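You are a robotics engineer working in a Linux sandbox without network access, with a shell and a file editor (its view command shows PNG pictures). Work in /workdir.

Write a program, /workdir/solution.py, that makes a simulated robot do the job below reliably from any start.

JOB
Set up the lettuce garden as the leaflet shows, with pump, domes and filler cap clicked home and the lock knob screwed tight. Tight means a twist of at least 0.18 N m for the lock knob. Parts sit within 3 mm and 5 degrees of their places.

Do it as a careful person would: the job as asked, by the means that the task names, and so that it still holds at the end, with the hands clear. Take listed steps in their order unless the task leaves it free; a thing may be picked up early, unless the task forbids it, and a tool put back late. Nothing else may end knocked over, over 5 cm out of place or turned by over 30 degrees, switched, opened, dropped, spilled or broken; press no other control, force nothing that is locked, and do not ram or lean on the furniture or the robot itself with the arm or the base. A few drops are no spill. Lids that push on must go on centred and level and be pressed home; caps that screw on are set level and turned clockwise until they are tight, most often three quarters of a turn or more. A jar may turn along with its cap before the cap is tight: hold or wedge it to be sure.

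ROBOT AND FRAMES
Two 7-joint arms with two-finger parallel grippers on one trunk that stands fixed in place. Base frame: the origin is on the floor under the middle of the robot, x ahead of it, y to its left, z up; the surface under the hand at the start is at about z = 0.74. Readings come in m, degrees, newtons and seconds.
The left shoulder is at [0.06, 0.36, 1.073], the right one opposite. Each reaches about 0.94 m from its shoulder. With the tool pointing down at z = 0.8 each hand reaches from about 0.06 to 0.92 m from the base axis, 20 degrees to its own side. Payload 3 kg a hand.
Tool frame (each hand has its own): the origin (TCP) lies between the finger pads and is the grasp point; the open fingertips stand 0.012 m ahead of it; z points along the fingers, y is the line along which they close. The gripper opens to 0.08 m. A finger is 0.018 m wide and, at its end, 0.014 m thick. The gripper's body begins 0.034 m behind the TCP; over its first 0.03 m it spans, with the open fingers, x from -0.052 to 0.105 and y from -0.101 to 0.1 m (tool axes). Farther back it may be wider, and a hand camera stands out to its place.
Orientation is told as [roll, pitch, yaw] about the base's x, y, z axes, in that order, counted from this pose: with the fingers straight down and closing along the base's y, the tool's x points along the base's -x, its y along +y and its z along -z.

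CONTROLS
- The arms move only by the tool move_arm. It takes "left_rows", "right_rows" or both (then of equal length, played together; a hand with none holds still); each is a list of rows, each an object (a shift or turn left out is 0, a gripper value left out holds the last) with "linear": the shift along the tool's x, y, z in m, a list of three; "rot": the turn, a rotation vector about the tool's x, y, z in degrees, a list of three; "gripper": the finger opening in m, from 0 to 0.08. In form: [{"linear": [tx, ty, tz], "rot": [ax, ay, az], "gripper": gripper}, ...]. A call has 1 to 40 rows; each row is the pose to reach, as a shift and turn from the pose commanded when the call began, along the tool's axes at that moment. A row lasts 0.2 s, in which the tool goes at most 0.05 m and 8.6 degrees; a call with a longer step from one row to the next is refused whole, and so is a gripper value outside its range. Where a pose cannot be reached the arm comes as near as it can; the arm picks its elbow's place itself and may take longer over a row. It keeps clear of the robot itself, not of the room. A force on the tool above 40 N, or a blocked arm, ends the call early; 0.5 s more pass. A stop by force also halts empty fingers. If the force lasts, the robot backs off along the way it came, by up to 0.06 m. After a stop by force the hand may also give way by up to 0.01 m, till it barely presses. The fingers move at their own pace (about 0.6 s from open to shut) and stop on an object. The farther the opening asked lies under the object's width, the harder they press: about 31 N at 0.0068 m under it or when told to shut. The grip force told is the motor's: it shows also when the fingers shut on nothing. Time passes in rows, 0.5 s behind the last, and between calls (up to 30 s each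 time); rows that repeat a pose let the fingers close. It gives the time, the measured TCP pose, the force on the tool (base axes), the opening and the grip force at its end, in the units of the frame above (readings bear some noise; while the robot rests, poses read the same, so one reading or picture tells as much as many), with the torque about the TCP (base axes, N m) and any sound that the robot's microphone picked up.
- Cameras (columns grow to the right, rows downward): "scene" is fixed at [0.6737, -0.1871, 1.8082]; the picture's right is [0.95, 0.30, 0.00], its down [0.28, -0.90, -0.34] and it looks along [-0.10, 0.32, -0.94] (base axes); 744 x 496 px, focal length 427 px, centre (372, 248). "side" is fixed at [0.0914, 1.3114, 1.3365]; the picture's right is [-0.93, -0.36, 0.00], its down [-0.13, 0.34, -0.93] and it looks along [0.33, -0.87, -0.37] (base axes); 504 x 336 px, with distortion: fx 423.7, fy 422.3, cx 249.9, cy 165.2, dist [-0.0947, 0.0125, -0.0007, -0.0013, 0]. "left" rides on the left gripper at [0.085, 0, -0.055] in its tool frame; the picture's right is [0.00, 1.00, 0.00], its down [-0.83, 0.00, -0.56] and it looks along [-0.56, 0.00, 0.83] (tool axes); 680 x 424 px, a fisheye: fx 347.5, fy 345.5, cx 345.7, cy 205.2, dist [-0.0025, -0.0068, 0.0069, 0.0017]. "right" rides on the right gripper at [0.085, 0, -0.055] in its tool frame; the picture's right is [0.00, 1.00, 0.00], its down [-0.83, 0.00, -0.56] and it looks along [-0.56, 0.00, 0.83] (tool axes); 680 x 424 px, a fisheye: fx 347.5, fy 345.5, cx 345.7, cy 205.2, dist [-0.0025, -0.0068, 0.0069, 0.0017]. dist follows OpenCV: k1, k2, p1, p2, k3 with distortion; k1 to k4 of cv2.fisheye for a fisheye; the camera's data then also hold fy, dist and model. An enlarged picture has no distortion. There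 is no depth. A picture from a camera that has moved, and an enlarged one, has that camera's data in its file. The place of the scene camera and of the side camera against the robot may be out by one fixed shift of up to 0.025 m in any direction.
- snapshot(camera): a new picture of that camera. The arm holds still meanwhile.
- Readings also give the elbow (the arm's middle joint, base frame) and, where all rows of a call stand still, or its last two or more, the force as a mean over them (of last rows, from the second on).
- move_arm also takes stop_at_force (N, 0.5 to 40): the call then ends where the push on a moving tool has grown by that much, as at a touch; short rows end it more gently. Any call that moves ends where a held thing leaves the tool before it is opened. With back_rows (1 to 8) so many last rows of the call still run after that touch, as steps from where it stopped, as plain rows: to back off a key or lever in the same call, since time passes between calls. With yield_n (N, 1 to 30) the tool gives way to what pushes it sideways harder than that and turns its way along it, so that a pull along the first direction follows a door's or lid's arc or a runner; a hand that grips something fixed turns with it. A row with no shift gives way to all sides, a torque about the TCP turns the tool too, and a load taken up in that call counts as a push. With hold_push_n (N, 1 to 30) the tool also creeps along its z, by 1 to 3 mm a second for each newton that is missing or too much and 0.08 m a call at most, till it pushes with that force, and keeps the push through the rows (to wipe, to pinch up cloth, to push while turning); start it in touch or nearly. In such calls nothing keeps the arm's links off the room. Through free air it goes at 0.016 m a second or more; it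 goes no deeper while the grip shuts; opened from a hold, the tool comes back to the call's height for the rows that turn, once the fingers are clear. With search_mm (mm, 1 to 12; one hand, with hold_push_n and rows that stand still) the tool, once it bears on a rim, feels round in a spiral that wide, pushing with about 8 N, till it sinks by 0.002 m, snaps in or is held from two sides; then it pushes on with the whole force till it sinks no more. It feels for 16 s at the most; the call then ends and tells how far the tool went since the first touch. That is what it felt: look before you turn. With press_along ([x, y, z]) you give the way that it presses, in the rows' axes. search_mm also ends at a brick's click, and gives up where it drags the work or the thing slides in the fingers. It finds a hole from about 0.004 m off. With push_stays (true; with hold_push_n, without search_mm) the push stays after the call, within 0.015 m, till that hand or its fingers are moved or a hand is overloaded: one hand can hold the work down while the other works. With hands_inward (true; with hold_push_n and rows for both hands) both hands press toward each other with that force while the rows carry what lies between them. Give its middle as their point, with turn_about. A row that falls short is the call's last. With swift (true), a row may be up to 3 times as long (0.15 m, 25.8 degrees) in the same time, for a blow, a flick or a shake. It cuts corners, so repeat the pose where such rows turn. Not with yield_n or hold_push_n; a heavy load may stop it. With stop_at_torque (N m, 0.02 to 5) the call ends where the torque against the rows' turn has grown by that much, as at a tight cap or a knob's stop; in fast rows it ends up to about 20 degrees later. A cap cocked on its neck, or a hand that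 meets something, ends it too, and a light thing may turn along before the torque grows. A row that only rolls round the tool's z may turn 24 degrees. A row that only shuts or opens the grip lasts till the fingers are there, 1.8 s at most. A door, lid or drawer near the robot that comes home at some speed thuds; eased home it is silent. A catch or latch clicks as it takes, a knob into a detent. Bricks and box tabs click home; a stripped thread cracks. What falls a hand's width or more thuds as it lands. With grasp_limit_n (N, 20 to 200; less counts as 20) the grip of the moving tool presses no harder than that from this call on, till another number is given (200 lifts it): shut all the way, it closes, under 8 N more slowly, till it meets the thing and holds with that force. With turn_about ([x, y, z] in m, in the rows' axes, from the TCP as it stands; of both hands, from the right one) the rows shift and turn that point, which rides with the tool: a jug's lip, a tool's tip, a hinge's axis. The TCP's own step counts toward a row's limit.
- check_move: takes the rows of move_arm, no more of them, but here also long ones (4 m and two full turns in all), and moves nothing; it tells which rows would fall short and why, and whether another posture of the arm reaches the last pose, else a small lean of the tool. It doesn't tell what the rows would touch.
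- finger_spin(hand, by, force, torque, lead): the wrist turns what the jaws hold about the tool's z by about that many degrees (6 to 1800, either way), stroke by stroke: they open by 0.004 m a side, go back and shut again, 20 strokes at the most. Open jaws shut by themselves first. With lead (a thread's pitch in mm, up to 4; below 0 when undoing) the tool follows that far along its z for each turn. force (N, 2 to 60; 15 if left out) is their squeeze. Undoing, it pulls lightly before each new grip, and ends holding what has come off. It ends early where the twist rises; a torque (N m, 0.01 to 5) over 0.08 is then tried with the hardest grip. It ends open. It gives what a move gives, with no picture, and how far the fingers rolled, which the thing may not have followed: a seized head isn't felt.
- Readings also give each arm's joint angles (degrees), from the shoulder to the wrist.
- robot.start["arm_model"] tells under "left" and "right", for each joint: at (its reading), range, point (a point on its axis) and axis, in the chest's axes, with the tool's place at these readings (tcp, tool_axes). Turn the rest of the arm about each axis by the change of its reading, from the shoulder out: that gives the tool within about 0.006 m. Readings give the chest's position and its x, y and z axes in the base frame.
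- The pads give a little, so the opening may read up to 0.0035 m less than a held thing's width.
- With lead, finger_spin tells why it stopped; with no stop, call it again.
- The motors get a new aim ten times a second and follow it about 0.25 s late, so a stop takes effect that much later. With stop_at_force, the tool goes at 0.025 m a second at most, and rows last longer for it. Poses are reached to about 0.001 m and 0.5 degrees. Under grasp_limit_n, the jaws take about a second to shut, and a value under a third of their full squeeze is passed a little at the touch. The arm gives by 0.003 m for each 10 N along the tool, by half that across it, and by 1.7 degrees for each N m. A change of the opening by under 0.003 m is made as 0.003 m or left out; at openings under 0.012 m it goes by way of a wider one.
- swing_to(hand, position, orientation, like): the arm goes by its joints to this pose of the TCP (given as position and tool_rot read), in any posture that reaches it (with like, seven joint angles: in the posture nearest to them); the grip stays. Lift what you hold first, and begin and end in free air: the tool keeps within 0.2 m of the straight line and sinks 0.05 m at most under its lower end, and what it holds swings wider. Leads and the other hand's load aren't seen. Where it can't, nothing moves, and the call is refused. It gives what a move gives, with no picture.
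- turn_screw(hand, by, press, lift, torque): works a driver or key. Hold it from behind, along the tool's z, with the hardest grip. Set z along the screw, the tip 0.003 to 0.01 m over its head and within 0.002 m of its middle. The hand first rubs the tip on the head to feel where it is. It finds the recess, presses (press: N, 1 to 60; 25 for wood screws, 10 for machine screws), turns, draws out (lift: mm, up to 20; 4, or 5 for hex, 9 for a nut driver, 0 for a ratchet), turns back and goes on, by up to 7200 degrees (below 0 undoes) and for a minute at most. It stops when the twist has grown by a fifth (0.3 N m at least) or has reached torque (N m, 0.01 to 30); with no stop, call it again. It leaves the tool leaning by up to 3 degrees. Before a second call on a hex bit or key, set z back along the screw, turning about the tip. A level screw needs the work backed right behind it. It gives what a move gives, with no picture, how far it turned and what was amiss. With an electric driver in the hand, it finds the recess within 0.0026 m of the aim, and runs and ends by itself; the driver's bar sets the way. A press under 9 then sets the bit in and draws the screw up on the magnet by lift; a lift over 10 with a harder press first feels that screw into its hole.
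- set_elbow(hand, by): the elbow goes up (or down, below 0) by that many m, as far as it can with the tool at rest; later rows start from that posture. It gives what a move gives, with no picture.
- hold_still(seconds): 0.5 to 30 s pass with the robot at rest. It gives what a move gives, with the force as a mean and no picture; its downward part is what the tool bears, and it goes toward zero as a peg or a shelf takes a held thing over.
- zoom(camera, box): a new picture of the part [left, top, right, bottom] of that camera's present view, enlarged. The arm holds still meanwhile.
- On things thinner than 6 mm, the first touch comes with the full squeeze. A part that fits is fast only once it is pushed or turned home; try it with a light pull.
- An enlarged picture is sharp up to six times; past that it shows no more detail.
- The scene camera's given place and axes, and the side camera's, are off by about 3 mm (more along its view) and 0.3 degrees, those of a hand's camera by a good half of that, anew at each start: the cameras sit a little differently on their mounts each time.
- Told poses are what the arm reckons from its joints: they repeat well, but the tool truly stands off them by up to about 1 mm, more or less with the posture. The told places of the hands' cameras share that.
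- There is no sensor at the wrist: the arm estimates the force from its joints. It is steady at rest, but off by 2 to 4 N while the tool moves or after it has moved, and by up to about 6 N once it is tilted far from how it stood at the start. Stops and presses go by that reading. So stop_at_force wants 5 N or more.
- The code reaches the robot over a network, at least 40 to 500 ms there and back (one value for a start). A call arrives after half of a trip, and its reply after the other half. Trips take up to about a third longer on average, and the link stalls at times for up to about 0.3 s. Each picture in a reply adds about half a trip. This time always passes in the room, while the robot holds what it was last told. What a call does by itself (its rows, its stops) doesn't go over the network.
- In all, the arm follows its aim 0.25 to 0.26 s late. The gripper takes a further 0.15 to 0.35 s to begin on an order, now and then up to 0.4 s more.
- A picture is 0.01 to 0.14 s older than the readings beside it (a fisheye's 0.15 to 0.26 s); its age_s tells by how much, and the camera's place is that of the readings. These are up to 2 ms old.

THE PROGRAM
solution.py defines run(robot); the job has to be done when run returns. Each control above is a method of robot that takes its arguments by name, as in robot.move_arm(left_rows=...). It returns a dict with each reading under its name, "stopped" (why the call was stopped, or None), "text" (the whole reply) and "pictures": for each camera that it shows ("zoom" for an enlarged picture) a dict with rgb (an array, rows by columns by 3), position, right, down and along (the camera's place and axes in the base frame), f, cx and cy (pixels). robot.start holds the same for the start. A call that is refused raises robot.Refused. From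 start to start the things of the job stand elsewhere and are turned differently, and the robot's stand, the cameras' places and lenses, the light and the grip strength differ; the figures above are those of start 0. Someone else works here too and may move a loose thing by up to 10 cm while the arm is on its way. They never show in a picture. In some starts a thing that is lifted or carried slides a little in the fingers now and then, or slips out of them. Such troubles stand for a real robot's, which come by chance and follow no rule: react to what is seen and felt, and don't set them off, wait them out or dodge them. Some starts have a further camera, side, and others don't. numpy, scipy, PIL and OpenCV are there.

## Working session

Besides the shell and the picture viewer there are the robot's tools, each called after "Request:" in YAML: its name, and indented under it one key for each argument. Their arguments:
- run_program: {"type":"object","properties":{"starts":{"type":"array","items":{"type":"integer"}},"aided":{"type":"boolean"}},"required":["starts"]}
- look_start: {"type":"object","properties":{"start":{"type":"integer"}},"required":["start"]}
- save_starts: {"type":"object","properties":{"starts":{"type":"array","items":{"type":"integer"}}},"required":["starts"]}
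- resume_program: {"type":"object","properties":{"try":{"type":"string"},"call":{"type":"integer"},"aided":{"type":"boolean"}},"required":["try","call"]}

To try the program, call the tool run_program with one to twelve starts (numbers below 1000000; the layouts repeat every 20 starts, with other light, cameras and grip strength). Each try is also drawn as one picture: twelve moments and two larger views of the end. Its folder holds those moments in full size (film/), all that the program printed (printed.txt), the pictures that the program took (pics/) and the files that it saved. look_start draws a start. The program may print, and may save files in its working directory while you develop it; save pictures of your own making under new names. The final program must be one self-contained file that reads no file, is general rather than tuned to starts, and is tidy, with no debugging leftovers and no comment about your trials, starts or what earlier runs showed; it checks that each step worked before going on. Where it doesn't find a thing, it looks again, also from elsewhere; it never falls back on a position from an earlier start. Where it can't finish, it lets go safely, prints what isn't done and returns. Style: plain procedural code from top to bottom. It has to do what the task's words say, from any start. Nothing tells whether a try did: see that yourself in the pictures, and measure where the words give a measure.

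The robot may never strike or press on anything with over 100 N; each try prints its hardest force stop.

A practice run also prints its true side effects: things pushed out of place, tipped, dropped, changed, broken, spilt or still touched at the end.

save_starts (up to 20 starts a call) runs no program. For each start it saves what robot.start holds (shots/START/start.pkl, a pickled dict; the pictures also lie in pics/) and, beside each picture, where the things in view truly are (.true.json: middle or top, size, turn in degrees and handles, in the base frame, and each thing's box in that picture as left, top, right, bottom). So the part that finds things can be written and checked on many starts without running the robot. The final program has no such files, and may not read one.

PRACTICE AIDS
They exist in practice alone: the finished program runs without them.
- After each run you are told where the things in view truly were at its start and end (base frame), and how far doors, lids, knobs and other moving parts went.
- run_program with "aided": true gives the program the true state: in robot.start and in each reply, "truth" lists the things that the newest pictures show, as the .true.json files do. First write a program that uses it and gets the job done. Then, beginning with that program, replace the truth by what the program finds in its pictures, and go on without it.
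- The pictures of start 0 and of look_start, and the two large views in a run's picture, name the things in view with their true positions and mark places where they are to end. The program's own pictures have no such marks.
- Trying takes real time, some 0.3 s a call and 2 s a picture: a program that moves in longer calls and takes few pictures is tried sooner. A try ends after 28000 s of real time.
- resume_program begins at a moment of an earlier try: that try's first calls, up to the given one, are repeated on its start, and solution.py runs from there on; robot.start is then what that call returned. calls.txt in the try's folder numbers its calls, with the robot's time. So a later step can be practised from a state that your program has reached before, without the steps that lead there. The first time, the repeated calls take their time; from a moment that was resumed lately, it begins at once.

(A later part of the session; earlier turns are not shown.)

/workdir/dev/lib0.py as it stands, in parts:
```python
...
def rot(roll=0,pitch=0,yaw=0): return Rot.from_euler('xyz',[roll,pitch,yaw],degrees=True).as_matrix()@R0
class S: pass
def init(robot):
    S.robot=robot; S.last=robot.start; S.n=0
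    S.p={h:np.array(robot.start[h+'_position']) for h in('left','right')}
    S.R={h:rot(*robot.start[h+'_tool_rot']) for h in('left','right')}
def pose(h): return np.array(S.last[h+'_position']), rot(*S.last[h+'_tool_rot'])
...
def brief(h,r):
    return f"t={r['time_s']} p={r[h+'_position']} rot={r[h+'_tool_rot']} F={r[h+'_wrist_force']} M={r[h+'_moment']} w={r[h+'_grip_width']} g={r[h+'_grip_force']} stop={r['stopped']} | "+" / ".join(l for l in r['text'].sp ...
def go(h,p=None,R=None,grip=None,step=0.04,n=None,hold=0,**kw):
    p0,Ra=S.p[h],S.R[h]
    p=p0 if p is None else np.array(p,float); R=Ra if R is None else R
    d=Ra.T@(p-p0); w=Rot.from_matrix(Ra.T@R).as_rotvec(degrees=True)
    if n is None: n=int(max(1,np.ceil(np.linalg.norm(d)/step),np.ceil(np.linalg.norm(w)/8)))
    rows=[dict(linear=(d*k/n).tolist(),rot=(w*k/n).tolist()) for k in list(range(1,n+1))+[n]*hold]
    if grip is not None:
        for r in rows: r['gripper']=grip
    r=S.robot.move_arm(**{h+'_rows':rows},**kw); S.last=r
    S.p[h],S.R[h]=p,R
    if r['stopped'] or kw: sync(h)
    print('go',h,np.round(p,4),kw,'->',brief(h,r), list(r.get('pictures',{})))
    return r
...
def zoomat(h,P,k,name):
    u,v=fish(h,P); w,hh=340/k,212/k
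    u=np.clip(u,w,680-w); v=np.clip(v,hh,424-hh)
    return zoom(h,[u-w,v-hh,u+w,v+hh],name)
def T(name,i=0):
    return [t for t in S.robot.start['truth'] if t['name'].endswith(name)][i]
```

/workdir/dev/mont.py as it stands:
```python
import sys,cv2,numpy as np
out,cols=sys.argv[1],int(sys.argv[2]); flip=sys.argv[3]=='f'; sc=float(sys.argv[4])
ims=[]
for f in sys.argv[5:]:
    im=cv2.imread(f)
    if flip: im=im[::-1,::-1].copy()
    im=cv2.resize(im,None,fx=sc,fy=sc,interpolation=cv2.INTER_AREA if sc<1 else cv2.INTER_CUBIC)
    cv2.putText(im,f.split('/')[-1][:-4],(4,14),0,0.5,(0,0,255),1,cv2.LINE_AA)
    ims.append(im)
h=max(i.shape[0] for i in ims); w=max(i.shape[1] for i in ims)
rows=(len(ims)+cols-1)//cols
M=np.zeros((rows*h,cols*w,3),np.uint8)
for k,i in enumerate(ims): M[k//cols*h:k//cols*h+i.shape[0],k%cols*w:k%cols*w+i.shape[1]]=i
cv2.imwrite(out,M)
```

Request:
run_program:
  starts: [0]

```text
start 0: the program ran to its end; ended at 47 s after 34 calls; force stops 0; side effects: none; picture: runs/006_start0/film.png
truly, at the start (base frame, m): garden base middle [0.588, 0.155, 0.782], turned -84.0 degrees; grow deck middle [0.612, 0.465, 0.757], turned -90.0 degrees; water gauge middle [0.575, 0.325, 0.785], turned -90.0 degrees; grow basket middle [0.512, 0.537, 0.771], turned -90.0 degrees; seed plug middle [0.453, 0.537, 0.774], turned -90.0 degrees; grow basket middle [0.512, 0.469, 0.771], turned -90.0 degrees; seed plug middle [0.453, 0.469, 0.774], turned -90.0 degrees; grow basket middle [0.512, 0.401, 0.771], turned -90.0 degrees; seed plug middle [0.453, 0.401, 0.774], turned -90.0 degrees; grow basket middle [0.512, 0.333, 0.771], turned -90.0 degrees; seed plug middle [0.453, 0.333, 0.774], turned -90.0 degrees; lamp post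 middle [0.655, -0.269, 0.859], turned -91.0 degrees; lamp hood middle [0.611, -0.126, 0.757], turned -91.0 degrees; water pump middle [0.64, 0.325, 0.768], turned -90.0 degrees; grow dome middle [0.457, 0.064, 0.758], turned -30.0 degrees; grow dome middle [0.475, -0.112, 0.762], turned -91.0 degrees
truly, at the end (base frame, m): garden base middle [0.588, 0.155, 0.782], turned -84.0 degrees; grow deck middle [0.612, 0.465, 0.757], turned -90.0 degrees; water gauge middle [0.575, 0.325, 0.785], turned -90.0 degrees; grow basket middle [0.512, 0.537, 0.771], turned -90.0 degrees; seed plug middle [0.453, 0.537, 0.774], turned -90.0 degrees; grow basket middle [0.512, 0.469, 0.771], turned -90.0 degrees; seed plug middle [0.453, 0.469, 0.774], turned -90.0 degrees; grow basket middle [0.512, 0.401, 0.771], turned -90.0 degrees; seed plug middle [0.453, 0.401, 0.774], turned -90.0 degrees; grow basket middle [0.512, 0.333, 0.771], turned -90.0 degrees; seed plug middle [0.453, 0.333, 0.774], turned -90.0 degrees; lamp post middle [0.655, -0.269, 0.859], turned -91.0 degrees; lamp hood middle [0.611, -0.126, 0.757], turned -91.0 degrees; water pump middle [0.64, 0.325, 0.768], turned -90.0 degrees; grow dome middle [0.457, 0.064, 0.758], turned -30.0 degrees; grow dome middle [0.475, -0.112, 0.762], turned -91.0 degrees
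.5996 0.2001 0.9997] [-0.2, 0.1, -22.0] base [ 0.8 -0.5  0.4] tool [-1.  -0.1 -0.4] rot [-0.07 -0.02 -0.11] cmd err [-0.4  0.1 -0.3] [90.6, 67.7, -96.3, 115.1, 67.2, 86.3, -46.9]
go left [0.6 0.2 1. ] {} -> t=29.5 p=[0.6005, 0.1993, 0.9996] rot=[-0.2, -0.1, -102.0] F=[1.3, -1.5, -0.2] M=[0.18, 0.21, 0.06] w=0.0801 g=0.1 stop=None | left joints allow a turn about the tool's z of: [110.0, -250.0] []
dict_keys(['stopped', 'text', 'taken', 'pictures'])
SHOW left [0.6005 0.1993 0.9996] [-0.2, -0.1, -101.7] base [ 0.8 -0.4  0.5] tool [-0.2  0.8 -0.6] rot [-0.11  0.04  0.04] cmd err [ 0.5 -0.7 -0.4] [91.6, 56.7, -91.7, 115.8, 58.9, 77.7, -122.9]
go left [0.6 0.2 0.9] {} -> t=33.6 p=[0.5995, 0.1995, 0.8998] rot=[0.0, 0.2, -21.8] F=[1.0, -0.4, 0.0] M=[0.1, 0.06, 0.18] w=0.0801 g=0.1 stop=None | left joints allow a turn about the tool's z of: [190.0, -160.0] []
dict_keys(['stopped', 'text', 'taken', 'pictures'])
SHOW left [0.5995 0.1995 0.8998] [0.0, 0.2, -22.1] base [ 0.7 -0.2  0.4] tool [-0.7  0.1 -0.4] rot [-0.05  0.02 -0.09] cmd err [-0.5 -0.5 -0.2] [89.1, 70.7, -85.4, 118.3, 74.6, 77.2, -48.7]
go left [0.5 0.5 0.9] {} -> t=37.0 p=[0.6188, 0.5156, 0.8998] rot=[-0.1, 0.2, -22.2] F=[0.6, -0.4, -0.8] M=[0.02, 0.01, -0.02] w=0.0801 g=0.1 stop=None | left joints allow a turn about the tool's z of: [160.0, -200.0] []
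dict_keys(['stopped', 'text', 'taken', 'pictures'])
SHOW left [0.6188 0.5155 0.8998] [0.0, 0.2, -22.1] base [ 1.1 -0.4  0.4] tool [-1.1  0.  -0.4] rot [-0.03  0.01 -0.1 ] cmd err [118.8  15.5  -0.2] [54.3, 69.5, -83.8, 114.8, 73.3, 76.3, -79.4]
go left [0.5 0.  0.9] {} -> t=41.6 p=[0.4315, 0.051, 0.8999] rot=[0.1, 0.2, -22.1] F=[0.9, -0.8, -0.9] M=[0.07, 0.11, 0.05] w=0.0801 g=0.0 stop=None | left joints allow a turn about the tool's z of: [210.0, -150.0] []
dict_keys(['stopped', 'text', 'taken', 'pictures'])
SHOW left [0.4318 0.0515 0.9   ] [0.0, 0.2, -22.1] base [ 0.8 -0.4  0.3] tool [-0.9 -0.1 -0.3] rot [-0.04  0.01 -0.1 ] cmd err [-68.2  51.5   0. ] [124.3, 72.5, -90.2, 133.8, 76.9, 78.3, -30.2]
go left [0.7 0.4 0.9] {} -> t=45.8 p=[0.7672, 0.3477, 0.8998] rot=[-0.1, 0.4, -22.2] F=[0.8, -2.2, 0.9] M=[0.15, 0.07, -0.12] w=0.0801 g=0.0 stop=None | left joints allow a turn about the tool's z of: [160.0, -170.0] []
dict_keys(['stopped', 'text', 'taken', 'pictures'])
SHOW left [0.767  0.3482 0.8997] [0.0, 0.2, -22.1] base [ 1.  -0.5  0.3] tool [-1.1 -0.1 -0.3] rot [-0.04  0.01 -0.09] cmd err [ 67.  -51.8  -0.3] [49.8, 75.5, -79.8, 82.9, 74.0, 82.1, -52.7]
```

```bash
cd /workdir; grep -E "SHOW" runs/006*/printed.txt; grep -m1 dict_keys runs/006*/printed.txt;  grep -E "^go" runs/006*/printed.txt | cut -c1-150
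```

```text
SHOW left [0.4146 0.3045 1.1024] [0.0, 0.0, 0.0] base [ 0.8 -0.4  0.3] tool [-0.8 -0.4 -0.3] rot [-0.   -0.04 -0.05] cmd err [0. 0. 0.] [4.4, -35.5, 3.9, 147.6, 2.4, 67.8, 6.7]
SHOW right [ 0.4076 -0.0496  1.0768] [0.0, 0.0, 0.0] base [-1.3  0.2 -0.7] tool [1.3 0.2 0.7] rot [ 0.02 -0.05 -0.06] cmd err [0. 0. 0.] [31.9, -14.3, 9.4, 133.4, 2.6, 60.8, 39.7]
SHOW right [ 0.4498 -0.3494  1.1507] [0.0, 0.0, 0.0] base [-0.9 -0.1 -0.9] tool [ 0.9 -0.1  0.9] rot [ 0.02 -0.04 -0.06] cmd err [-0.2  0.6  0.7] [18.1, -31.6, -13.8, 136.9, -7.4, 74.1, 8.4]
SHOW left [0.5997 0.201  1.0004] [0.0, 0.0, 0.0] base [ 0.8 -0.5  0.1] tool [-0.8 -0.5 -0.1] rot [ 0.   -0.05 -0.05] cmd err [-0.3  1.   0.4] [6.5, 7.1, 10.2, 120.7, -1.6, 52.4, 17.5]
SHOW left [0.5995 0.1996 0.9997] [0.0, -0.2, 90.0] base [ 0.9 -0.4  0.3] tool [ 0.4 -0.9 -0.3] rot [0.04 0.02 0.01] cmd err [-0.5 -0.4 -0.3] [11.6, 7.1, 5.1, 120.6, -1.0, 52.4, 107.3]
SHOW left [0.5992 0.1998 0.9997] [-0.2, -0.1, 148.1] base [ 1.  -0.4  0.4] tool [ 1.  -0.2 -0.4] rot [ 0.04  0.05 -0.01] cmd err [-0.8 -0.2 -0.3] [84.2, 95.6, -109.7, 114.0, 87.0, 110.1, 118.7]
SHOW left [0.5996 0.2001 0.9997] [-0.2, 0.1, -22.0] base [ 0.8 -0.5  0.4] tool [-1.  -0.1 -0.4] rot [-0.07 -0.02 -0.11] cmd err [-0.4  0.1 -0.3] [90.6, 67.7, -96.3, 115.1, 67.2, 86.3, -46.9]
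SHOW left [0.6005 0.1993 0.9996] [-0.2, -0.1, -101.7] base [ 0.8 -0.4  0.5] tool [-0.2  0.8 -0.6] rot [-0.11  0.04  0.04] cmd err [ 0.5 -0.7 -0.4] [91.6, 56.7, -91.7, 115.8, 58.9, 77.7, -122.9]
SHOW left [0.5995 0.1995 0.8998] [0.0, 0.2, -22.1] base [ 0.7 -0.2  0.4] tool [-0.7  0.1 -0.4] rot [-0.05  0.02 -0.09] cmd err [-0.5 -0.5 -0.2] [89.1, 70.7, -85.4, 118.3, 74.6, 77.2, -48.7]
SHOW left [0.6188 0.5155 0.8998] [0.0, 0.2, -22.1] base [ 1.1 -0.4  0.4] tool [-1.1  0.  -0.4] rot [-0.03  0.01 -0.1 ] cmd err [118.8  15.5  -0.2] [54.3, 69.5, -83.8, 114.8, 73.3, 76.3, -79.4]
SHOW left [0.4318 0.0515 0.9   ] [0.0, 0.2, -22.1] base [ 0.8 -0.4  0.3] tool [-0.9 -0.1 -0.3] rot [-0.04  0.01 -0.1 ] cmd err [-68.2  51.5   0. ] [124.3, 72.5, -90.2, 133.8, 76.9, 78.3, -30.2]
SHOW left [0.767  0.3482 0.8997] [0.0, 0.2, -22.1] base [ 1.  -0.5  0.3] tool [-1.1 -0.1 -0.3] rot [-0.04  0.01 -0.09] cmd err [ 67.  -51.8  -0.3] [49.8, 75.5, -79.8, 82.9, 74.0, 82.1, -52.7]
dict_keys(['stopped', 'text', 'taken', 'pictures'])
go right [ 0.45 -0.35  1.15] {} -> t=5.4 p=[0.4498, -0.3494, 1.1507] rot=[0.0, 0.0, 0.0] F=[1.1, 2.2, -1.6] M=[-0.31, -0.13, -0.02] w=0.0801 g=0.0 sto
go left [0.6 0.2 1. ] {} -> t=9.2 p=[0.5998, 0.201, 1.0006] rot=[0.0, 0.0, 0.0] F=[1.3, -1.7, -1.2] M=[0.11, 0.24, 0.1] w=0.0801 g=0.1 stop=None | lef
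go left [0.6 0.2 1. ] {} -> t=14.5 p=[0.5995, 0.1995, 0.9994] rot=[0.0, -0.2, 90.0] F=[1.5, -0.6, -0.1] M=[0.11, 0.24, -0.03] w=0.0801 g=0.1 stop=None
go left [0.6 0.2 1. ] {} -> t=19.2 p=[0.5995, 0.1993, 0.9996] rot=[0.1, 0.2, 148.1] F=[-0.5, -1.4, 0.6] M=[0.29, 0.07, 0.08] w=0.0801 g=0.1 stop=None 
go left [0.6 0.2 1. ] {} -> t=25.5 p=[0.5997, 0.2, 1.0] rot=[-0.2, 0.1, -22.2] F=[0.7, -0.7, -2.2] M=[0.12, 0.1, -0.02] w=0.0801 g=0.1 stop=None | lef
go left [0.6 0.2 1. ] {} -> t=29.5 p=[0.6005, 0.1993, 0.9996] rot=[-0.2, -0.1, -102.0] F=[1.3, -1.5, -0.2] M=[0.18, 0.21, 0.06] w=0.0801 g=0.1 stop=No
go left [0.6 0.2 0.9] {} -> t=33.6 p=[0.5995, 0.1995, 0.8998] rot=[0.0, 0.2, -21.8] F=[1.0, -0.4, 0.0] M=[0.1, 0.06, 0.18] w=0.0801 g=0.1 stop=None | 
go left [0.5 0.5 0.9] {} -> t=37.0 p=[0.6188, 0.5156, 0.8998] rot=[-0.1, 0.2, -22.2] F=[0.6, -0.4, -0.8] M=[0.02, 0.01, -0.02] w=0.0801 g=0.1 stop=Non
go left [0.5 0.  0.9] {} -> t=41.6 p=[0.4315, 0.051, 0.8999] rot=[0.1, 0.2, -22.1] F=[0.9, -0.8, -0.9] M=[0.07, 0.11, 0.05] w=0.0801 g=0.0 stop=None |
go left [0.7 0.4 0.9] {} -> t=45.8 p=[0.7672, 0.3477, 0.8998] rot=[-0.1, 0.4, -22.2] F=[0.8, -2.2, 0.9] M=[0.15, 0.07, -0.12] w=0.0801 g=0.0 stop=None
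```

```bash
cd /workdir; python3 - <<'EOF'
s=open('dev/lib0.py').read()
s=s.replace("    print('go',h","    if S.verbose: print('go',h").replace("class S: pass","class S: verbose=False")
s+='''
def view(h,P,dist,pitch,yaw,k,name,roll=0,aim=0.40):
    R=Rot.from_euler('z',yaw,degrees=True).as_matrix()@rot(roll,pitch,0)
    d=R@np.array([-aim,0,np.sqrt(1-aim*aim)])
    cam=np.array(P)-d*dist
    go(h,cam-R@np.array([0.085,0,-0.055]),R,hold=2)
    S.last=S.robot.hold_still(seconds=0.6)
    zoomat(h,P,k,name)
'''
open('dev/lib0.py','w').write(s)
EOF
cat dev/lib0.py > solution.py; cat >> solution.py <<'EOF'
def fingers(h):
    for w in (0.08,0.04,0.0):
        go(h,grip=w,n=1); S.last=S.robot.hold_still(seconds=1.0)
        p,R=pose(h)
        for s in ((-1,1) if w else (0,)):
            zoomat(h,p+R@np.array([0,s*(w/2+0.005),0]),6,f'fing_{h}_{int(w*1000)}_{s}')
    go(h,grip=0.08,n=1)
def run(robot):
    init(robot)
    D=np.array(T('deck')['centre']); D[2]=0.748
    go('right',[0.45,-0.45,1.15])
    for h in ('left','right'):
        go(h,[0.45,0.1,1.05] if h=='left' else [0.5,-0.1,1.1],rot(0,0,0))
        fingers(h)
        for i,(d,pitch,yaw) in enumerate([(0.22,0,0),(0.3,23,0),(0.2,0,60 if h=='left' else 30),(0.3,0,-40),(0.2,10,-90),(0.22,0,-150),(0.22,0,-80),(0.22,-20,0)]):
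            view(h,D,d,pitch,yaw,1.9 if d<0.25 else 2.4,f'deck_{h}_{i}')
        if h=='left': go(h,[0.35,0.6,1.15],rot())
EOF
```

```text
(no output)
```

Request:
run_program:
  starts: [2]
  aided: true

```text
start 2: the program ran to its end; ended at 96 s after 76 calls; force stops 0; side effects: garden plug2 is still touched; garden pot0 is still touched; picture: runs/007_start2/film.png
truly, at the start (base frame, m): garden base middle [0.48, -0.009, 0.782], turned -3.0 degrees; grow deck middle [0.612, 0.265, 0.757], turned -90.0 degrees; water gauge middle [0.575, 0.125, 0.785], turned -90.0 degrees; grow basket middle [0.512, 0.337, 0.771], turned -90.0 degrees; seed plug middle [0.453, 0.337, 0.774], turned -90.0 degrees; grow basket middle [0.512, 0.269, 0.771], turned -90.0 degrees; seed plug middle [0.453, 0.269, 0.774], turned -90.0 degrees; grow basket middle [0.512, 0.201, 0.771], turned -90.0 degrees; seed plug middle [0.453, 0.201, 0.774], turned -90.0 degrees; grow basket middle [0.512, 0.133, 0.771], turned -90.0 degrees; seed plug middle [0.453, 0.133, 0.774], turned -90.0 degrees; lamp post middle [0.653, -0.432, 0.859], turned -81.0 degrees; lamp hood middle [0.585, -0.299, 0.757], turned -81.0 degrees; water pump middle [0.64, 0.125, 0.768], turned -90.0 degrees; grow dome middle [0.411, -0.133, 0.758], turned 44.0 degrees; grow dome middle [0.449, -0.308, 0.762], turned -81.0 degrees
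truly, at the end (base frame, m): garden base middle [0.503, -0.098, 0.782], turned -18.0 degrees; grow deck middle [0.613, 0.196, 0.757], turned -71.0 degrees; water gauge middle [0.622, 0.051, 0.785], turned -68.0 degrees; grow basket middle [0.491, 0.232, 0.773], turned -70.0 degrees; seed plug middle [0.439, 0.213, 0.774], turned -75.0 degrees; grow basket middle [0.517, 0.167, 0.771], turned -71.0 degrees; seed plug middle [0.461, 0.148, 0.774], turned -74.0 degrees; grow basket middle [0.539, 0.103, 0.771], turned -95.0 degrees; seed plug middle [0.484, 0.078, 0.776], turned -72.0 degrees; grow basket middle [0.561, 0.038, 0.771], turned -70.0 degrees; seed plug middle [0.505, 0.019, 0.774], turned -69.0 degrees; lamp post middle [0.652, -0.447, 0.859], turned -82.0 degrees; lamp hood middle [0.586, -0.312, 0.757], turned -82.0 degrees; water pump middle [0.686, 0.073, 0.768], turned -71.0 degrees; grow dome middle [0.41, -0.165, 0.758], turned 23.0 degrees; grow dome middle [0.449, -0.32, 0.762], turned -82.0 degrees
```

```bash
cd /workdir; cd runs/007*; python3 ../../dev/mont.py /tmp/m.png 3 n 0.8 fing_left_80_-1.png fing_left_0_0.png fing_left_80_1.png fing_right_40_-1.png deck_left_2.png deck_right_5.png
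```

```text
(no output)
```

View /tmp/m.png

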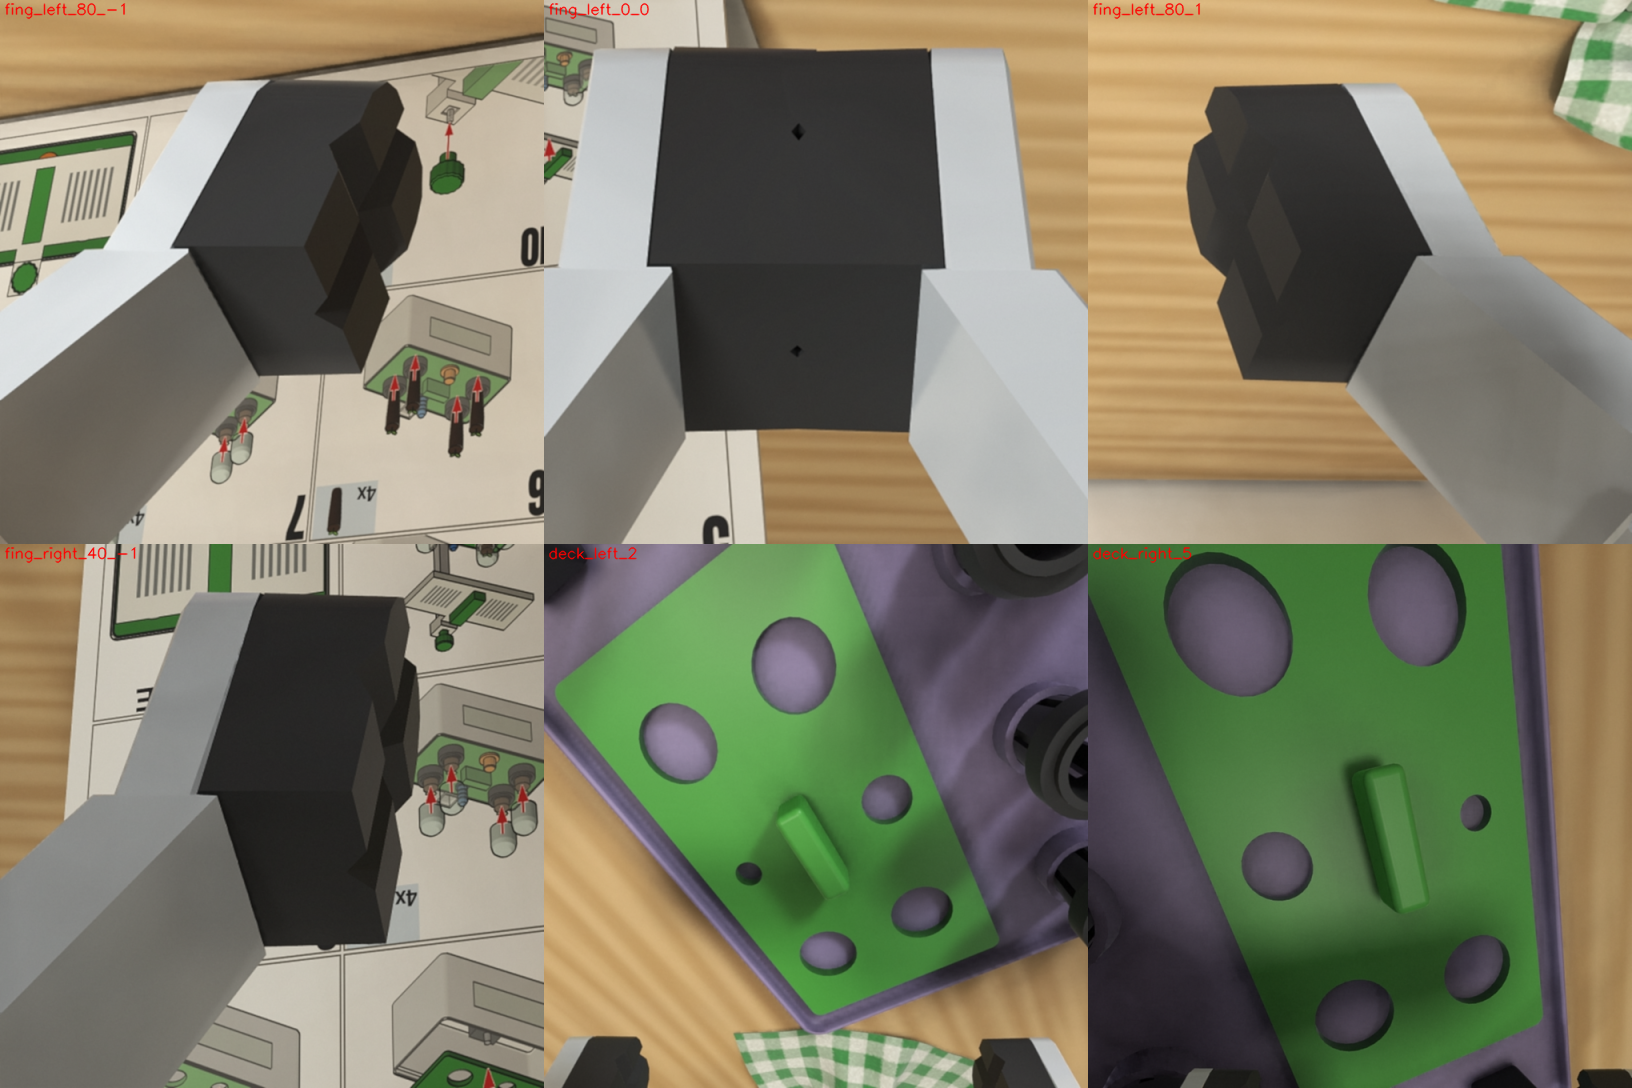

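```bash
cd /workdir; cat > dev/vis.py <<'EOF'
import numpy as np, cv2, pickle
from types import SimpleNamespace as NS
from scipy.spatial.transform import Rotation
MM=1e-3
TOOL_DOWN=np.diag([-1.,1.,-1.])
def frame(p=(0,0,0),R=np.eye(3)):
    T=np.eye(4); T[:3,:3]=R; T[:3,3]=p; return T
def spin(v): return Rotation.from_rotvec(v,degrees=True).as_matrix()
def upright(p,yaw=0.): return frame(p,spin([0,0,yaw]))
def apply(T,P): return np.asarray(P)@T[:3,:3].T+T[:3,3]
inv=np.linalg.inv
_a=np.radians(34.2)
MOUNT=frame([0.085,0,-0.055],np.array([[0,1,0],[-np.cos(_a),0,-np.sin(_a)],[-np.sin(_a),0,np.cos(_a)]]).T)
def nudge(T,x):
    return frame(T[:3,3]+x[:3]*MM,spin(x[3:])@T[:3,:3])
def unit(v): return v/np.maximum(np.linalg.norm(v,axis=-1,keepdims=True),1e-12)
def load(f,mount=MOUNT,hand=None,usecam=False):
    d=pickle.load(open(f,'rb')); pic=d['pic']; L=d['last']
    if hand is None:
        hand=min(('left','right'),key=lambda h:np.linalg.norm(np.array(L[h+'_position'])-pic['position']))
    Rc=Rotation.from_matrix(np.array([pic['right'],pic['down'],pic['along']]).T).as_matrix()
    tool=frame(L[hand+'_position'],Rc@MOUNT[:3,:3].T)
    if usecam: tool=frame(pic['position'],Rc)@inv(MOUNT)
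    v=NS(rgb=pic['rgb'],f=pic['f'],c=np.array([pic['cx'],pic['cy']]),tool=tool,T=tool@mount,hand=hand,width=L[hand+'_grip_width'],name=f,last=L)
    v.img=cv2.GaussianBlur(pic['rgb'].astype(np.float32),(0,0),0.8)
    return v
def project(v,P,T=None):
    q=apply(inv(v.T if T is None else T),P)
    return q[...,:2]/q[...,2:]*v.f+v.c
def ray(v,uv):
    uv=np.asarray(uv,float)
    return unit(np.concatenate([(uv-v.c)/v.f,np.ones(uv.shape[:-1]+(1,))],-1)@v.T[:3,:3].T)
def on_plane(v,uv,z):
    d=ray(v,uv); return v.T[:3,3]+d*((z-v.T[2,3])/d[...,2])[...,None]

# shapes in mm
def box(lo,hi,fillet=0.,trim=1.,cut=False,edges=True): return NS(kind='box',lo=np.array(lo,float),hi=np.array(hi,float),fillet=fillet,trim=trim,cut=cut,edges=edges)
def lathe(profile,at=(0,0),rings=None,cut=False,clear=False,edges=True):
    return NS(kind='lathe',prof=np.array(profile,float),at=np.array([*at,0.]),rings=range(len(profile)) if rings is None else rings,cut=cut,clear=clear,edges=edges)
def line(a,b): return NS(kind='line',a=np.array(a,float),b=np.array(b,float),edges=True)
def depth_in(shape,P):
    out=np.full(P.shape[:-1],-9.)
    for s in shape:
        if s.kind=='box':
            q=np.abs(P-(s.lo+s.hi)/2)-((s.hi-s.lo)/2-s.fillet)
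            d=s.fillet-np.linalg.norm(np.maximum(q,0),axis=-1)-np.minimum(q.max(-1),0)
        elif s.kind=='lathe' and not s.clear:
            r,z=s.prof.T
            d=np.minimum(np.interp(P[...,2],z,r)-np.hypot(P[...,0]-s.at[0],P[...,1]-s.at[1]),np.minimum(P[...,2]-z[0],z[-1]-P[...,2])+(9 if s.cut else 0)*0)
        else: continue
        out=np.minimum(out,-d) if s.cut else np.maximum(out,d)
    return out
def along(a,b,step,trim=0.):
    L=np.linalg.norm(b-a); n=max(2,int((L-2*trim)/step))
    t=(trim+(L-2*trim)*(np.arange(n)+.5)/n)/L
    return a+t[:,None]*(b-a),np.tile((b-a)/L,(n,1))
def outline(shape,eye,step):
    parts=[]
    for s in shape:
        if not s.edges: continue
        if s.kind=='line': parts.append(along(s.a,s.b,step))
        elif s.kind=='box':
            lo,hi=s.lo+s.fillet,s.hi-s.fillet
            for i in range(3):
                j,k=(i+1)%3,(i+2)%3
                if hi[i]-lo[i]<2*s.trim+2: continue
                for u in (lo,hi):
                    for w in (lo,hi):
                        a,b=lo.copy(),hi.copy(); a[j]=b[j]=u[j]; a[k]=b[k]=w[k]
                        P,D=along(a,b,step,s.trim)
                        if s.fillet:
                            n=unit(np.cross(D,eye-P))*s.fillet
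                            parts+=[(P+n,D),(P-n,D)]
                        else: parts.append((P,D))
        else:
            for i in s.rings:
                r,z=s.prof[i]; n=max(12,int(6.28*r/step)); a=(np.arange(n)+.5)*2*np.pi/n
                parts.append((s.at+np.c_[r*np.cos(a),r*np.sin(a),np.full(n,z)],np.c_[-np.sin(a),np.cos(a),np.zeros(n)]))
            e=eye-s.at
            for a,b in zip(s.prof[:-1],s.prof[1:]):
                if s.cut or np.linalg.norm(b-a)<1 or b[1]-a[1]<0.3: continue
                Q,D=along(a,b,step)
                c=(Q[:,0]*D[:,1]-(Q[:,1]-e[2])*D[:,0])/(D[:,1]*max(np.hypot(e[0],e[1]),1e-6))
                for sign in (1,-1):
                    ph=np.arctan2(e[1],e[0])+sign*np.arccos(np.clip(c,-1,1)); cs=np.c_[np.cos(ph),np.sin(ph)]
                    P=s.at+np.c_[Q[:,:1]*cs,Q[:,1]]; P[np.abs(c)>=1]=np.nan
                    parts.append((P,np.c_[D[:,:1]*cs,D[:,1]]))
    return np.vstack([p for p,d in parts]),np.vstack([d for p,d in parts])
RAY=np.r_[np.arange(1,10,1.),np.arange(10,60,2.),np.arange(60,130,4.)]
def visible(v,shape,T,P,D,others=()):
    W=apply(T,np.nan_to_num(P)*MM); uv=project(v,W)
    h,w=v.rgb.shape[:2]
    ok=~np.isnan(P[:,0])&(uv[:,0]>6)&(uv[:,1]>6)&(uv[:,0]<w-7)&(uv[:,1]<h-7)
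    d=unit(v.T[:3,3]-W)
    ok&=np.abs((d*(D@T[:3,:3].T)).sum(1))<0.97
    for sh,To,margin in [(shape,T,-0.12),*[(a,b,0.6) for a,b in others]]:
        pts=W[ok,None]+d[ok,None]*RAY[:,None]*MM
        ok[ok]=depth_in(sh,apply(inv(To),pts)/MM).max(1)<-margin
    return ok
def profiles(v,W,Dw,reach):
    uv=project(v,W); t=unit(project(v,W+Dw*1e-4)-uv); n=np.c_[-t[:,1],t[:,0]]
    s=np.arange(-reach-2,reach+3,dtype=float)
    acc=0
    for k in (-4,-2,0,2,4):
        g=(uv+t*k)[:,None]+n[:,None]*s[None,:,None]
        acc=acc+cv2.remap(v.img,g[...,0].astype(np.float32),g[...,1].astype(np.float32),cv2.INTER_LINEAR,borderMode=cv2.BORDER_REPLICATE)/5
    return uv,n,np.linalg.norm(acc[:,2:]-acc[:,:-2],axis=2)/2
def edges(v,W,Dw,reach):
    uv,n,g=profiles(v,W,Dw,reach)
    s=np.arange(-reach,reach+1); m=g[:,1:-1]
    peak=(m>=g[:,:-2])&(m>g[:,2:])
    sc=peak*m/(m+6)*np.exp(-.5*(s/(reach*.7))**2)
    i=sc.argmax(1); r=np.arange(len(i))
    a,b,c=g[r,i],g[r,i+1],g[r,i+2]
    off=s[i]+np.clip(.5*(a-c)/np.minimum(a-2*b+c,-1e-6),-.5,.5)
    w=np.where(sc[r,i]>0,b*b/(b*b+6),0)
    return uv+n*off[:,None],n,w
def solve(model,x,reaches,step=2.,verbose=False,prior=None):
    """model(x) -> list of (view, camera T, shape, T, others)"""
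    x=np.array(x,float); x0=x.copy()
    for reach in reaches:
        obs=[]
        for v,Tc,shape,T,others in model(x):
            v.T=Tc; eye=apply(inv(T),Tc[:3,3])/MM
            P,D=outline(shape,eye,step); ok=visible(v,shape,T,P,D,others)
            obs.append((ok,len(P),*edges(v,apply(T,P[ok]*MM),D[ok]@T[:3,:3].T,reach)) if ok.any() else None)
        def res(x):
            out=[]
            for (v,Tc,shape,T,others),o in zip(model(x),obs):
                if o is None: continue
                ok,N,uv,n,w=o
                P,D=outline(shape,apply(inv(T),Tc[:3,3])/MM,step)
                if len(P)!=N: return None
                out.append(((project(v,apply(T,np.nan_to_num(P[ok])*MM),Tc)-uv)*n).sum(1))
            return np.concatenate(out)
        w=np.concatenate([o[4] for o in obs if o is not None]); r=res(x); J=[]
        for i in range(len(x)):
            for e in (1e-3,-1e-3):
                d=np.zeros(len(x)); d[i]=e; r2=res(x+d)
                if r2 is not None: break
            J.append((r2-r)/e)
        J=np.array(J).T; dx=np.zeros(len(x)); L=np.eye(len(x))*1e-2 if prior is None else np.diag(1/np.array(prior,float)**2)
        for it in range(8):
            e=r+J@dx; k=w/(1+(e/max(.7,reach/4))**2)**2
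            dx=-np.linalg.solve(J.T@(J*k[:,None])+L,J.T@(k*r)+L@(x-x0))
        x=x+dx; e=r+J@dx
        if verbose: print(reach,len(r),'med',np.median(np.abs(e)).round(2),'inl',(w*(np.abs(e)<1)).mean().round(2))
    return x,np.median(np.abs(e)),np.sqrt(np.diag(inv(J.T@(J*k[:,None])+L)))*.5
def draw(v,items,step=1.5):
    im=v.rgb[...,::-1].copy()
    for shape,T,others in items:
        P,D=outline(shape,apply(inv(T),v.T[:3,3])/MM,step); ok=visible(v,shape,T,P,D,others)
        for p in project(v,apply(T,P[ok]*MM)): cv2.circle(im,(int(p[0]*16),int(p[1]*16)),14,(0,0,255),-1,cv2.LINE_AA,4)
    return im
def sheet(ims,cols,f='/tmp/m.png',sc=1):
    ims=[cv2.resize(i,None,fx=sc,fy=sc,interpolation=cv2.INTER_AREA) for i in ims]
    h=max(i.shape[0] for i in ims); w=max(i.shape[1] for i in ims)
    M=np.zeros(((len(ims)+cols-1)//cols*h,cols*w,3),np.uint8)
    for k,i in enumerate(ims): M[k//cols*h:k//cols*h+i.shape[0],k%cols*w:k%cols*w+i.shape[1]]=i
    cv2.imwrite(f,M)
EOF
cat > /tmp/a.py <<'EOF'
import sys; sys.path.insert(0,'/workdir/dev')
from vis import *
np.set_printoptions(precision=2,suppress=True,linewidth=170)
v=load('runs/005_start0/deck_top.pkl')
# picture was shown flipped at 0.9
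def un(u,w): return np.array([679-u/0.9,679-w/0.9])
for n,(u,w) in dict(h1=(1407,843),h2=(1649,843),h3=(1402,953),h4=(1654,953),g=(1528,825),c=(1528,972),h3e=(1370,953),ce=(1506,972),ge=(1516,825),c1=(1334,787),c2=(1739,1016)).items():
    print(n,(on_plane(v,un(u-1224,w-612),0.748)-[0.612,0.465,0])*1000)
EOF
python3 /tmp/a.py
```

```text
h1 [ 25.54  60.98 748.  ]
h2 [ 25.64 -61.   748.  ]
h3 [-27.76  60.93 748.  ]
h4 [-27.79 -61.05 748.  ]
g [ 34.74   0.07 748.  ]
c [-36.57   0.01 748.  ]
h3e [-27.76  76.37 748.  ]
ce [-36.56  10.58 748.  ]
ge [ 34.73   6.16 748.  ]
c1 [ 54.35  99.78 748.  ]
c2 [ -56.56 -100.07  748.  ]
```

```bash
cd /workdir; cat > dev/cal1.py <<'EOF'
import sys; sys.path.insert(0,'/workdir/dev')
from vis import *
np.set_printoptions(precision=2,suppress=True,linewidth=170)
def deck(q):
    a,b,hx,hy,hr,gy,gr,cy,cr,t=q
    s=[box([-a,-b,-t],[a,b,0],trim=6)]
    for x,y,r in [(hx,hy,hr),(-hx,hy,hr),(hx,-hy,hr),(-hx,-hy,hr),(0,gy,gr),(0,cy,cr)]:
        s.append(lathe([(r,-t-2),(r,-t),(r,0),(r,2)],(x,y),rings=[1,2],cut=True))
    s.append(box([-22,-6,0],[22,6,22],edges=False))
    return s
q0=np.array([101.5,56.5,61,26.7,15.3,35.8,6.1,-35.5,10.6,4])
for usecam in (False,True):
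    V=[load(f'runs/007_start2/deck_left_{i}.pkl',usecam=usecam) for i in range(7)]
    def model(x):
        T=nudge(upright([0.612,0.265,0.748],-90),x[:6]); M=nudge(MOUNT,x[6:12]); s=deck(x[12:])
        return [(v,v.tool@M,s,T,()) for v in V]
    x=np.r_[np.zeros(12),q0]
    x,_,_=solve(model,x,[16,12,8],prior=[5,5,5,.1,.1,1]+[2,2,2,.2,.2,.2]+[.01]*10,step=2.13)
    x,m,sd=solve(model,x,[8,5,3,3],verbose=True,step=2.13)
    print(x[:6],x[6:12],x[12:],sd,sep='\n')
    M=nudge(MOUNT,x[6:12]); s=deck(x[12:])
    for v in V:
        y,m,sd=solve(lambda y:[(v,v.tool@M,s,nudge(upright([0.612,0.265,0.748],-90),y),())],x[:6],[4,3]); print(y,m)
sheet([draw(v,[(s,T,o)]) for v,_,s,T,o in model(x)][:6],3,sc=.7)
EOF
time python3 dev/cal1.py
```

```text
8 4702 med 0.24 inl 0.84
5 4674 med 0.19 inl 0.87
3 4672 med 0.17 inl 0.88
3 4672 med 0.17 inl 0.88
[-0.18  0.04  2.    0.07  0.03 -0.18]
[ 1.2   1.12 -0.33  0.06 -0.16 -0.05]
[101.55  56.49  62.12  27.05  15.43  36.05   6.13 -36.08  10.82   5.85]
[0.01 0.01 0.04 0.01 0.02 0.04 0.04 0.03 0.09 0.01 0.01 0.03 0.04 0.02 0.02 0.01 0.01 0.03 0.02 0.02 0.01 0.03]
[-0.1  -0.01  2.01  0.13 -0.03 -0.17] 0.07313976559222841
[-0.22 -0.    1.92  0.05 -0.06 -0.17] 0.05134979849222973
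[-0.25 -0.02  1.94  0.15 -0.01 -0.19] 0.07958696695385575
[-0.09  0.11  1.86  0.07 -0.08 -0.15] 0.0708165840102484
[-0.11  0.01  1.92 -0.01  0.02 -0.18] 0.08025294117804854
[-0.19  0.29  2.06  0.01  0.07 -0.16] 0.0802057990025346
[-0.27  0.06  2.    0.01 -0.05 -0.19] 0.06276096186503753
8 4703 med 0.23 inl 0.84
5 4673 med 0.16 inl 0.87
3 4674 med 0.14 inl 0.88
3 4664 med 0.14 inl 0.87
[ 0.91  0.03  2.26  0.09  0.   -0.  ]
[ 0.58  0.94  0.55  0.1  -0.11 -0.22]
[101.13  56.26  61.85  26.94  15.37  35.9    6.1  -35.93  10.78   5.81]
[0.01 0.01 0.03 0.01 0.02 0.04 0.04 0.03 0.08 0.01 0.01 0.03 0.04 0.02 0.02 0.01 0.01 0.03 0.02 0.02 0.01 0.03]
[1.05 0.04 2.13 0.09 0.03 0.  ] 0.07179374031184968
[ 0.93  0.07  2.29  0.08 -0.01  0.  ] 0.0506463289710306
[ 0.89 -0.01  2.39  0.09 -0.01 -0.02] 0.07790989423572642
[ 0.83  0.06  2.32  0.07 -0.    0.02] 0.06816764457347166
[ 0.96  0.1   2.23  0.04  0.03 -0.01] 0.07787856757326853
[ 0.89 -0.07  2.1   0.07  0.04  0.  ] 0.08049998806071104
[ 0.76 -0.03  2.21  0.04  0.   -0.02] 0.06214424734819528
real	0m3.790s
user	0m5.363s
sys	0m0.104s
```

```bash
cd /workdir; cat > /tmp/a.py <<'EOF'
import sys; sys.path.insert(0,'/workdir/dev')
from vis import *
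from scipy.optimize import least_squares
np.set_printoptions(precision=2,suppress=True,linewidth=170)
M=nudge(MOUNT,np.array([1.2,1.12,-0.33,0.06,-0.16,-0.05]))
V={k:load(f'runs/007_start2/fing_left_{k}.pkl',hand='left') for k in('80_-1','80_1','0_0')}
for v in V.values(): v.T=M; print(v.width,v.f)
pts=dict(A=[(265,83),(1342,86),(670,50),(929,51)],B=[(171,248),(1432,254),(647,266),(945,267)],C=[(259,376),(1353,383),(686,431),(908,432)],D=[(361,372),(1243,378),None,None],
 E=[(208,83),(1400,86),(594,49),(1004,50)],F=[(105,249),(1500,255),(559,268),(1032,269)],G=[(188,249),(1418,256),(673,267),(922,268)])
for n,l in pts.items():
    def res(p):
        o=[]
        for (k,s,ox),uv in zip([('80_-1',-1,0),('80_1',1,1088),('0_0',-1,544),('0_0',1,544)],l):
            if uv is None: continue
            v=V[k]; o+=list(project(v,np.array([p[0],s*(p[1]+v.width*500),p[2]])*MM)-(np.array(uv)-[ox,0])/.8)
        return o
    r=least_squares(res,[0,5,0]); print(n,r.x,r.fun)
EOF
python3 /tmp/a.py
```

```text
0.0799 1456.5
0.0799 1473.4
0.0 1890.7
A [10.69  8.11  7.8 ] [ 1.23  1.1   1.25 -2.29 -0.61  0.86 -0.63  0.07]
B [11.22  8.07 -7.3 ] [ 1.45  2.23  1.51 -2.07 -0.04  0.3  -0.1  -0.4 ]
C [-4.81  6.65 -7.86] [-3.07  1.54 -3.14 -2.41  0.81  0.76  0.9  -0.07]
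D [  0.62  -3.73 -10.39] [-0.    1.59  0.   -1.57]
E [10.57 12.86  7.94] [ 1.06  0.39  1.12 -2.79  0.09  1.2   0.04  0.68]
F [11.04 12.83 -7.29] [ 0.73  2.53  0.82 -1.51  0.63 -0.19  0.56 -0.57]
G [11.59  6.71 -7.62] [-0.55  2.31 -0.72 -3.29 -2.18  0.78 -2.03 -0.01]
```

```bash
cd /workdir; cat > dev/cal2.py <<'EOF'
import sys; sys.path.insert(0,'/workdir/dev')
from vis import *
np.set_printoptions(precision=2,suppress=True,linewidth=170)
M0=nudge(MOUNT,np.array([1.2,1.12,-0.33,0.06,-0.16,-0.05]))
V=[load(f'runs/007_start2/fing_left_{k}.pkl',hand='left') for k in('80_-1','80_1','40_-1','40_1')]
for v in V: v.T=M0; print(v.width)
sheet([cv2.resize(cv2.convertScaleAbs(np.sqrt(v.rgb[60:520,100:560,::-1]/255.)*255),None,fx=1.5,fy=1.5) for v in V],2)
EOF
python3 dev/cal2.py
```

```text
0.0799
0.0799
0.0401
0.0401
```

View /tmp/m.png

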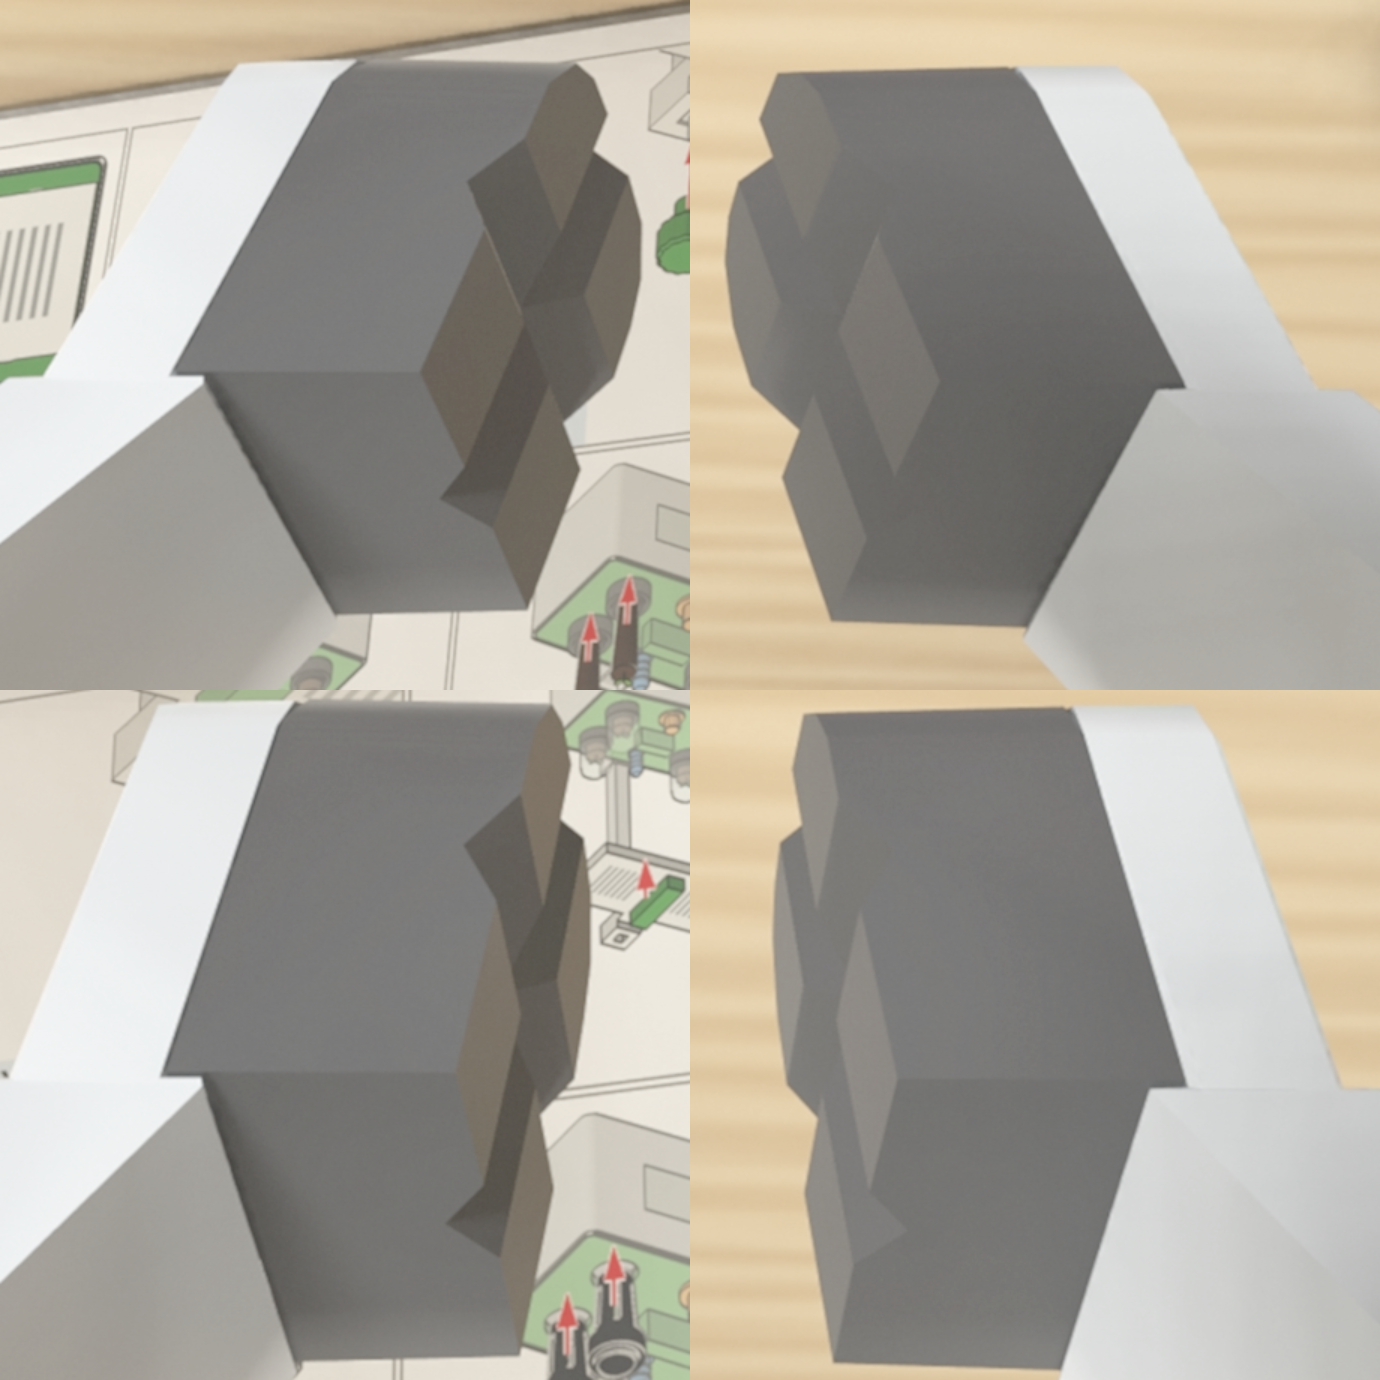

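```bash
cd /workdir; cat dev/lib0.py > solution.py; cat >> solution.py <<'EOF'
def fingers(h):
    for w in (0.08,0.02):
        go(h,grip=w,n=1); S.last=S.robot.hold_still(seconds=1.0)
        p,R=pose(h)
        for s in (-1,1):
            zoomat(h,p+R@np.array([0,s*(w/2+0.005),0]),6,f'fing_{h}_{int(w*1000)}_{s}')
    go(h,grip=0.08,n=1)
def run(robot):
    init(robot)
    D=np.array(T('deck')['centre']); D[2]=0.748
    pickle.dump(robot.start['truth'],open('truth.pkl','wb'))
    go('right',S.p['right']*[1,1,0]+[0,0,1.15])
    go('right',[0.45,-0.45,1.15])
    for h in ('left','right'):
        go(h,[0.5,0.1,1.1] if h=='left' else [0.5,-0.1,1.1],rot(0,0,0))
        fingers(h)
        go(h,[D[0]-0.05,D[1],1.1])
        for i,(d,pitch,yaw) in enumerate([(0.24,0,0),(0.36,0,0),(0.24,0,60 if h=='left' else 30),(0.36,0,-40),(0.24,0,-90),(0.24,0,-150),(0.36,0,-170)]):
            view(h,D,d,pitch,yaw,1.9 if d<0.25 else 2.8,f'deck_{h}_{i}')
        go(h,R=rot(0,0,-80))
        if h=='left': go(h,[0.35,0.65,1.15],rot())
EOF
```

```text
(no output)
```

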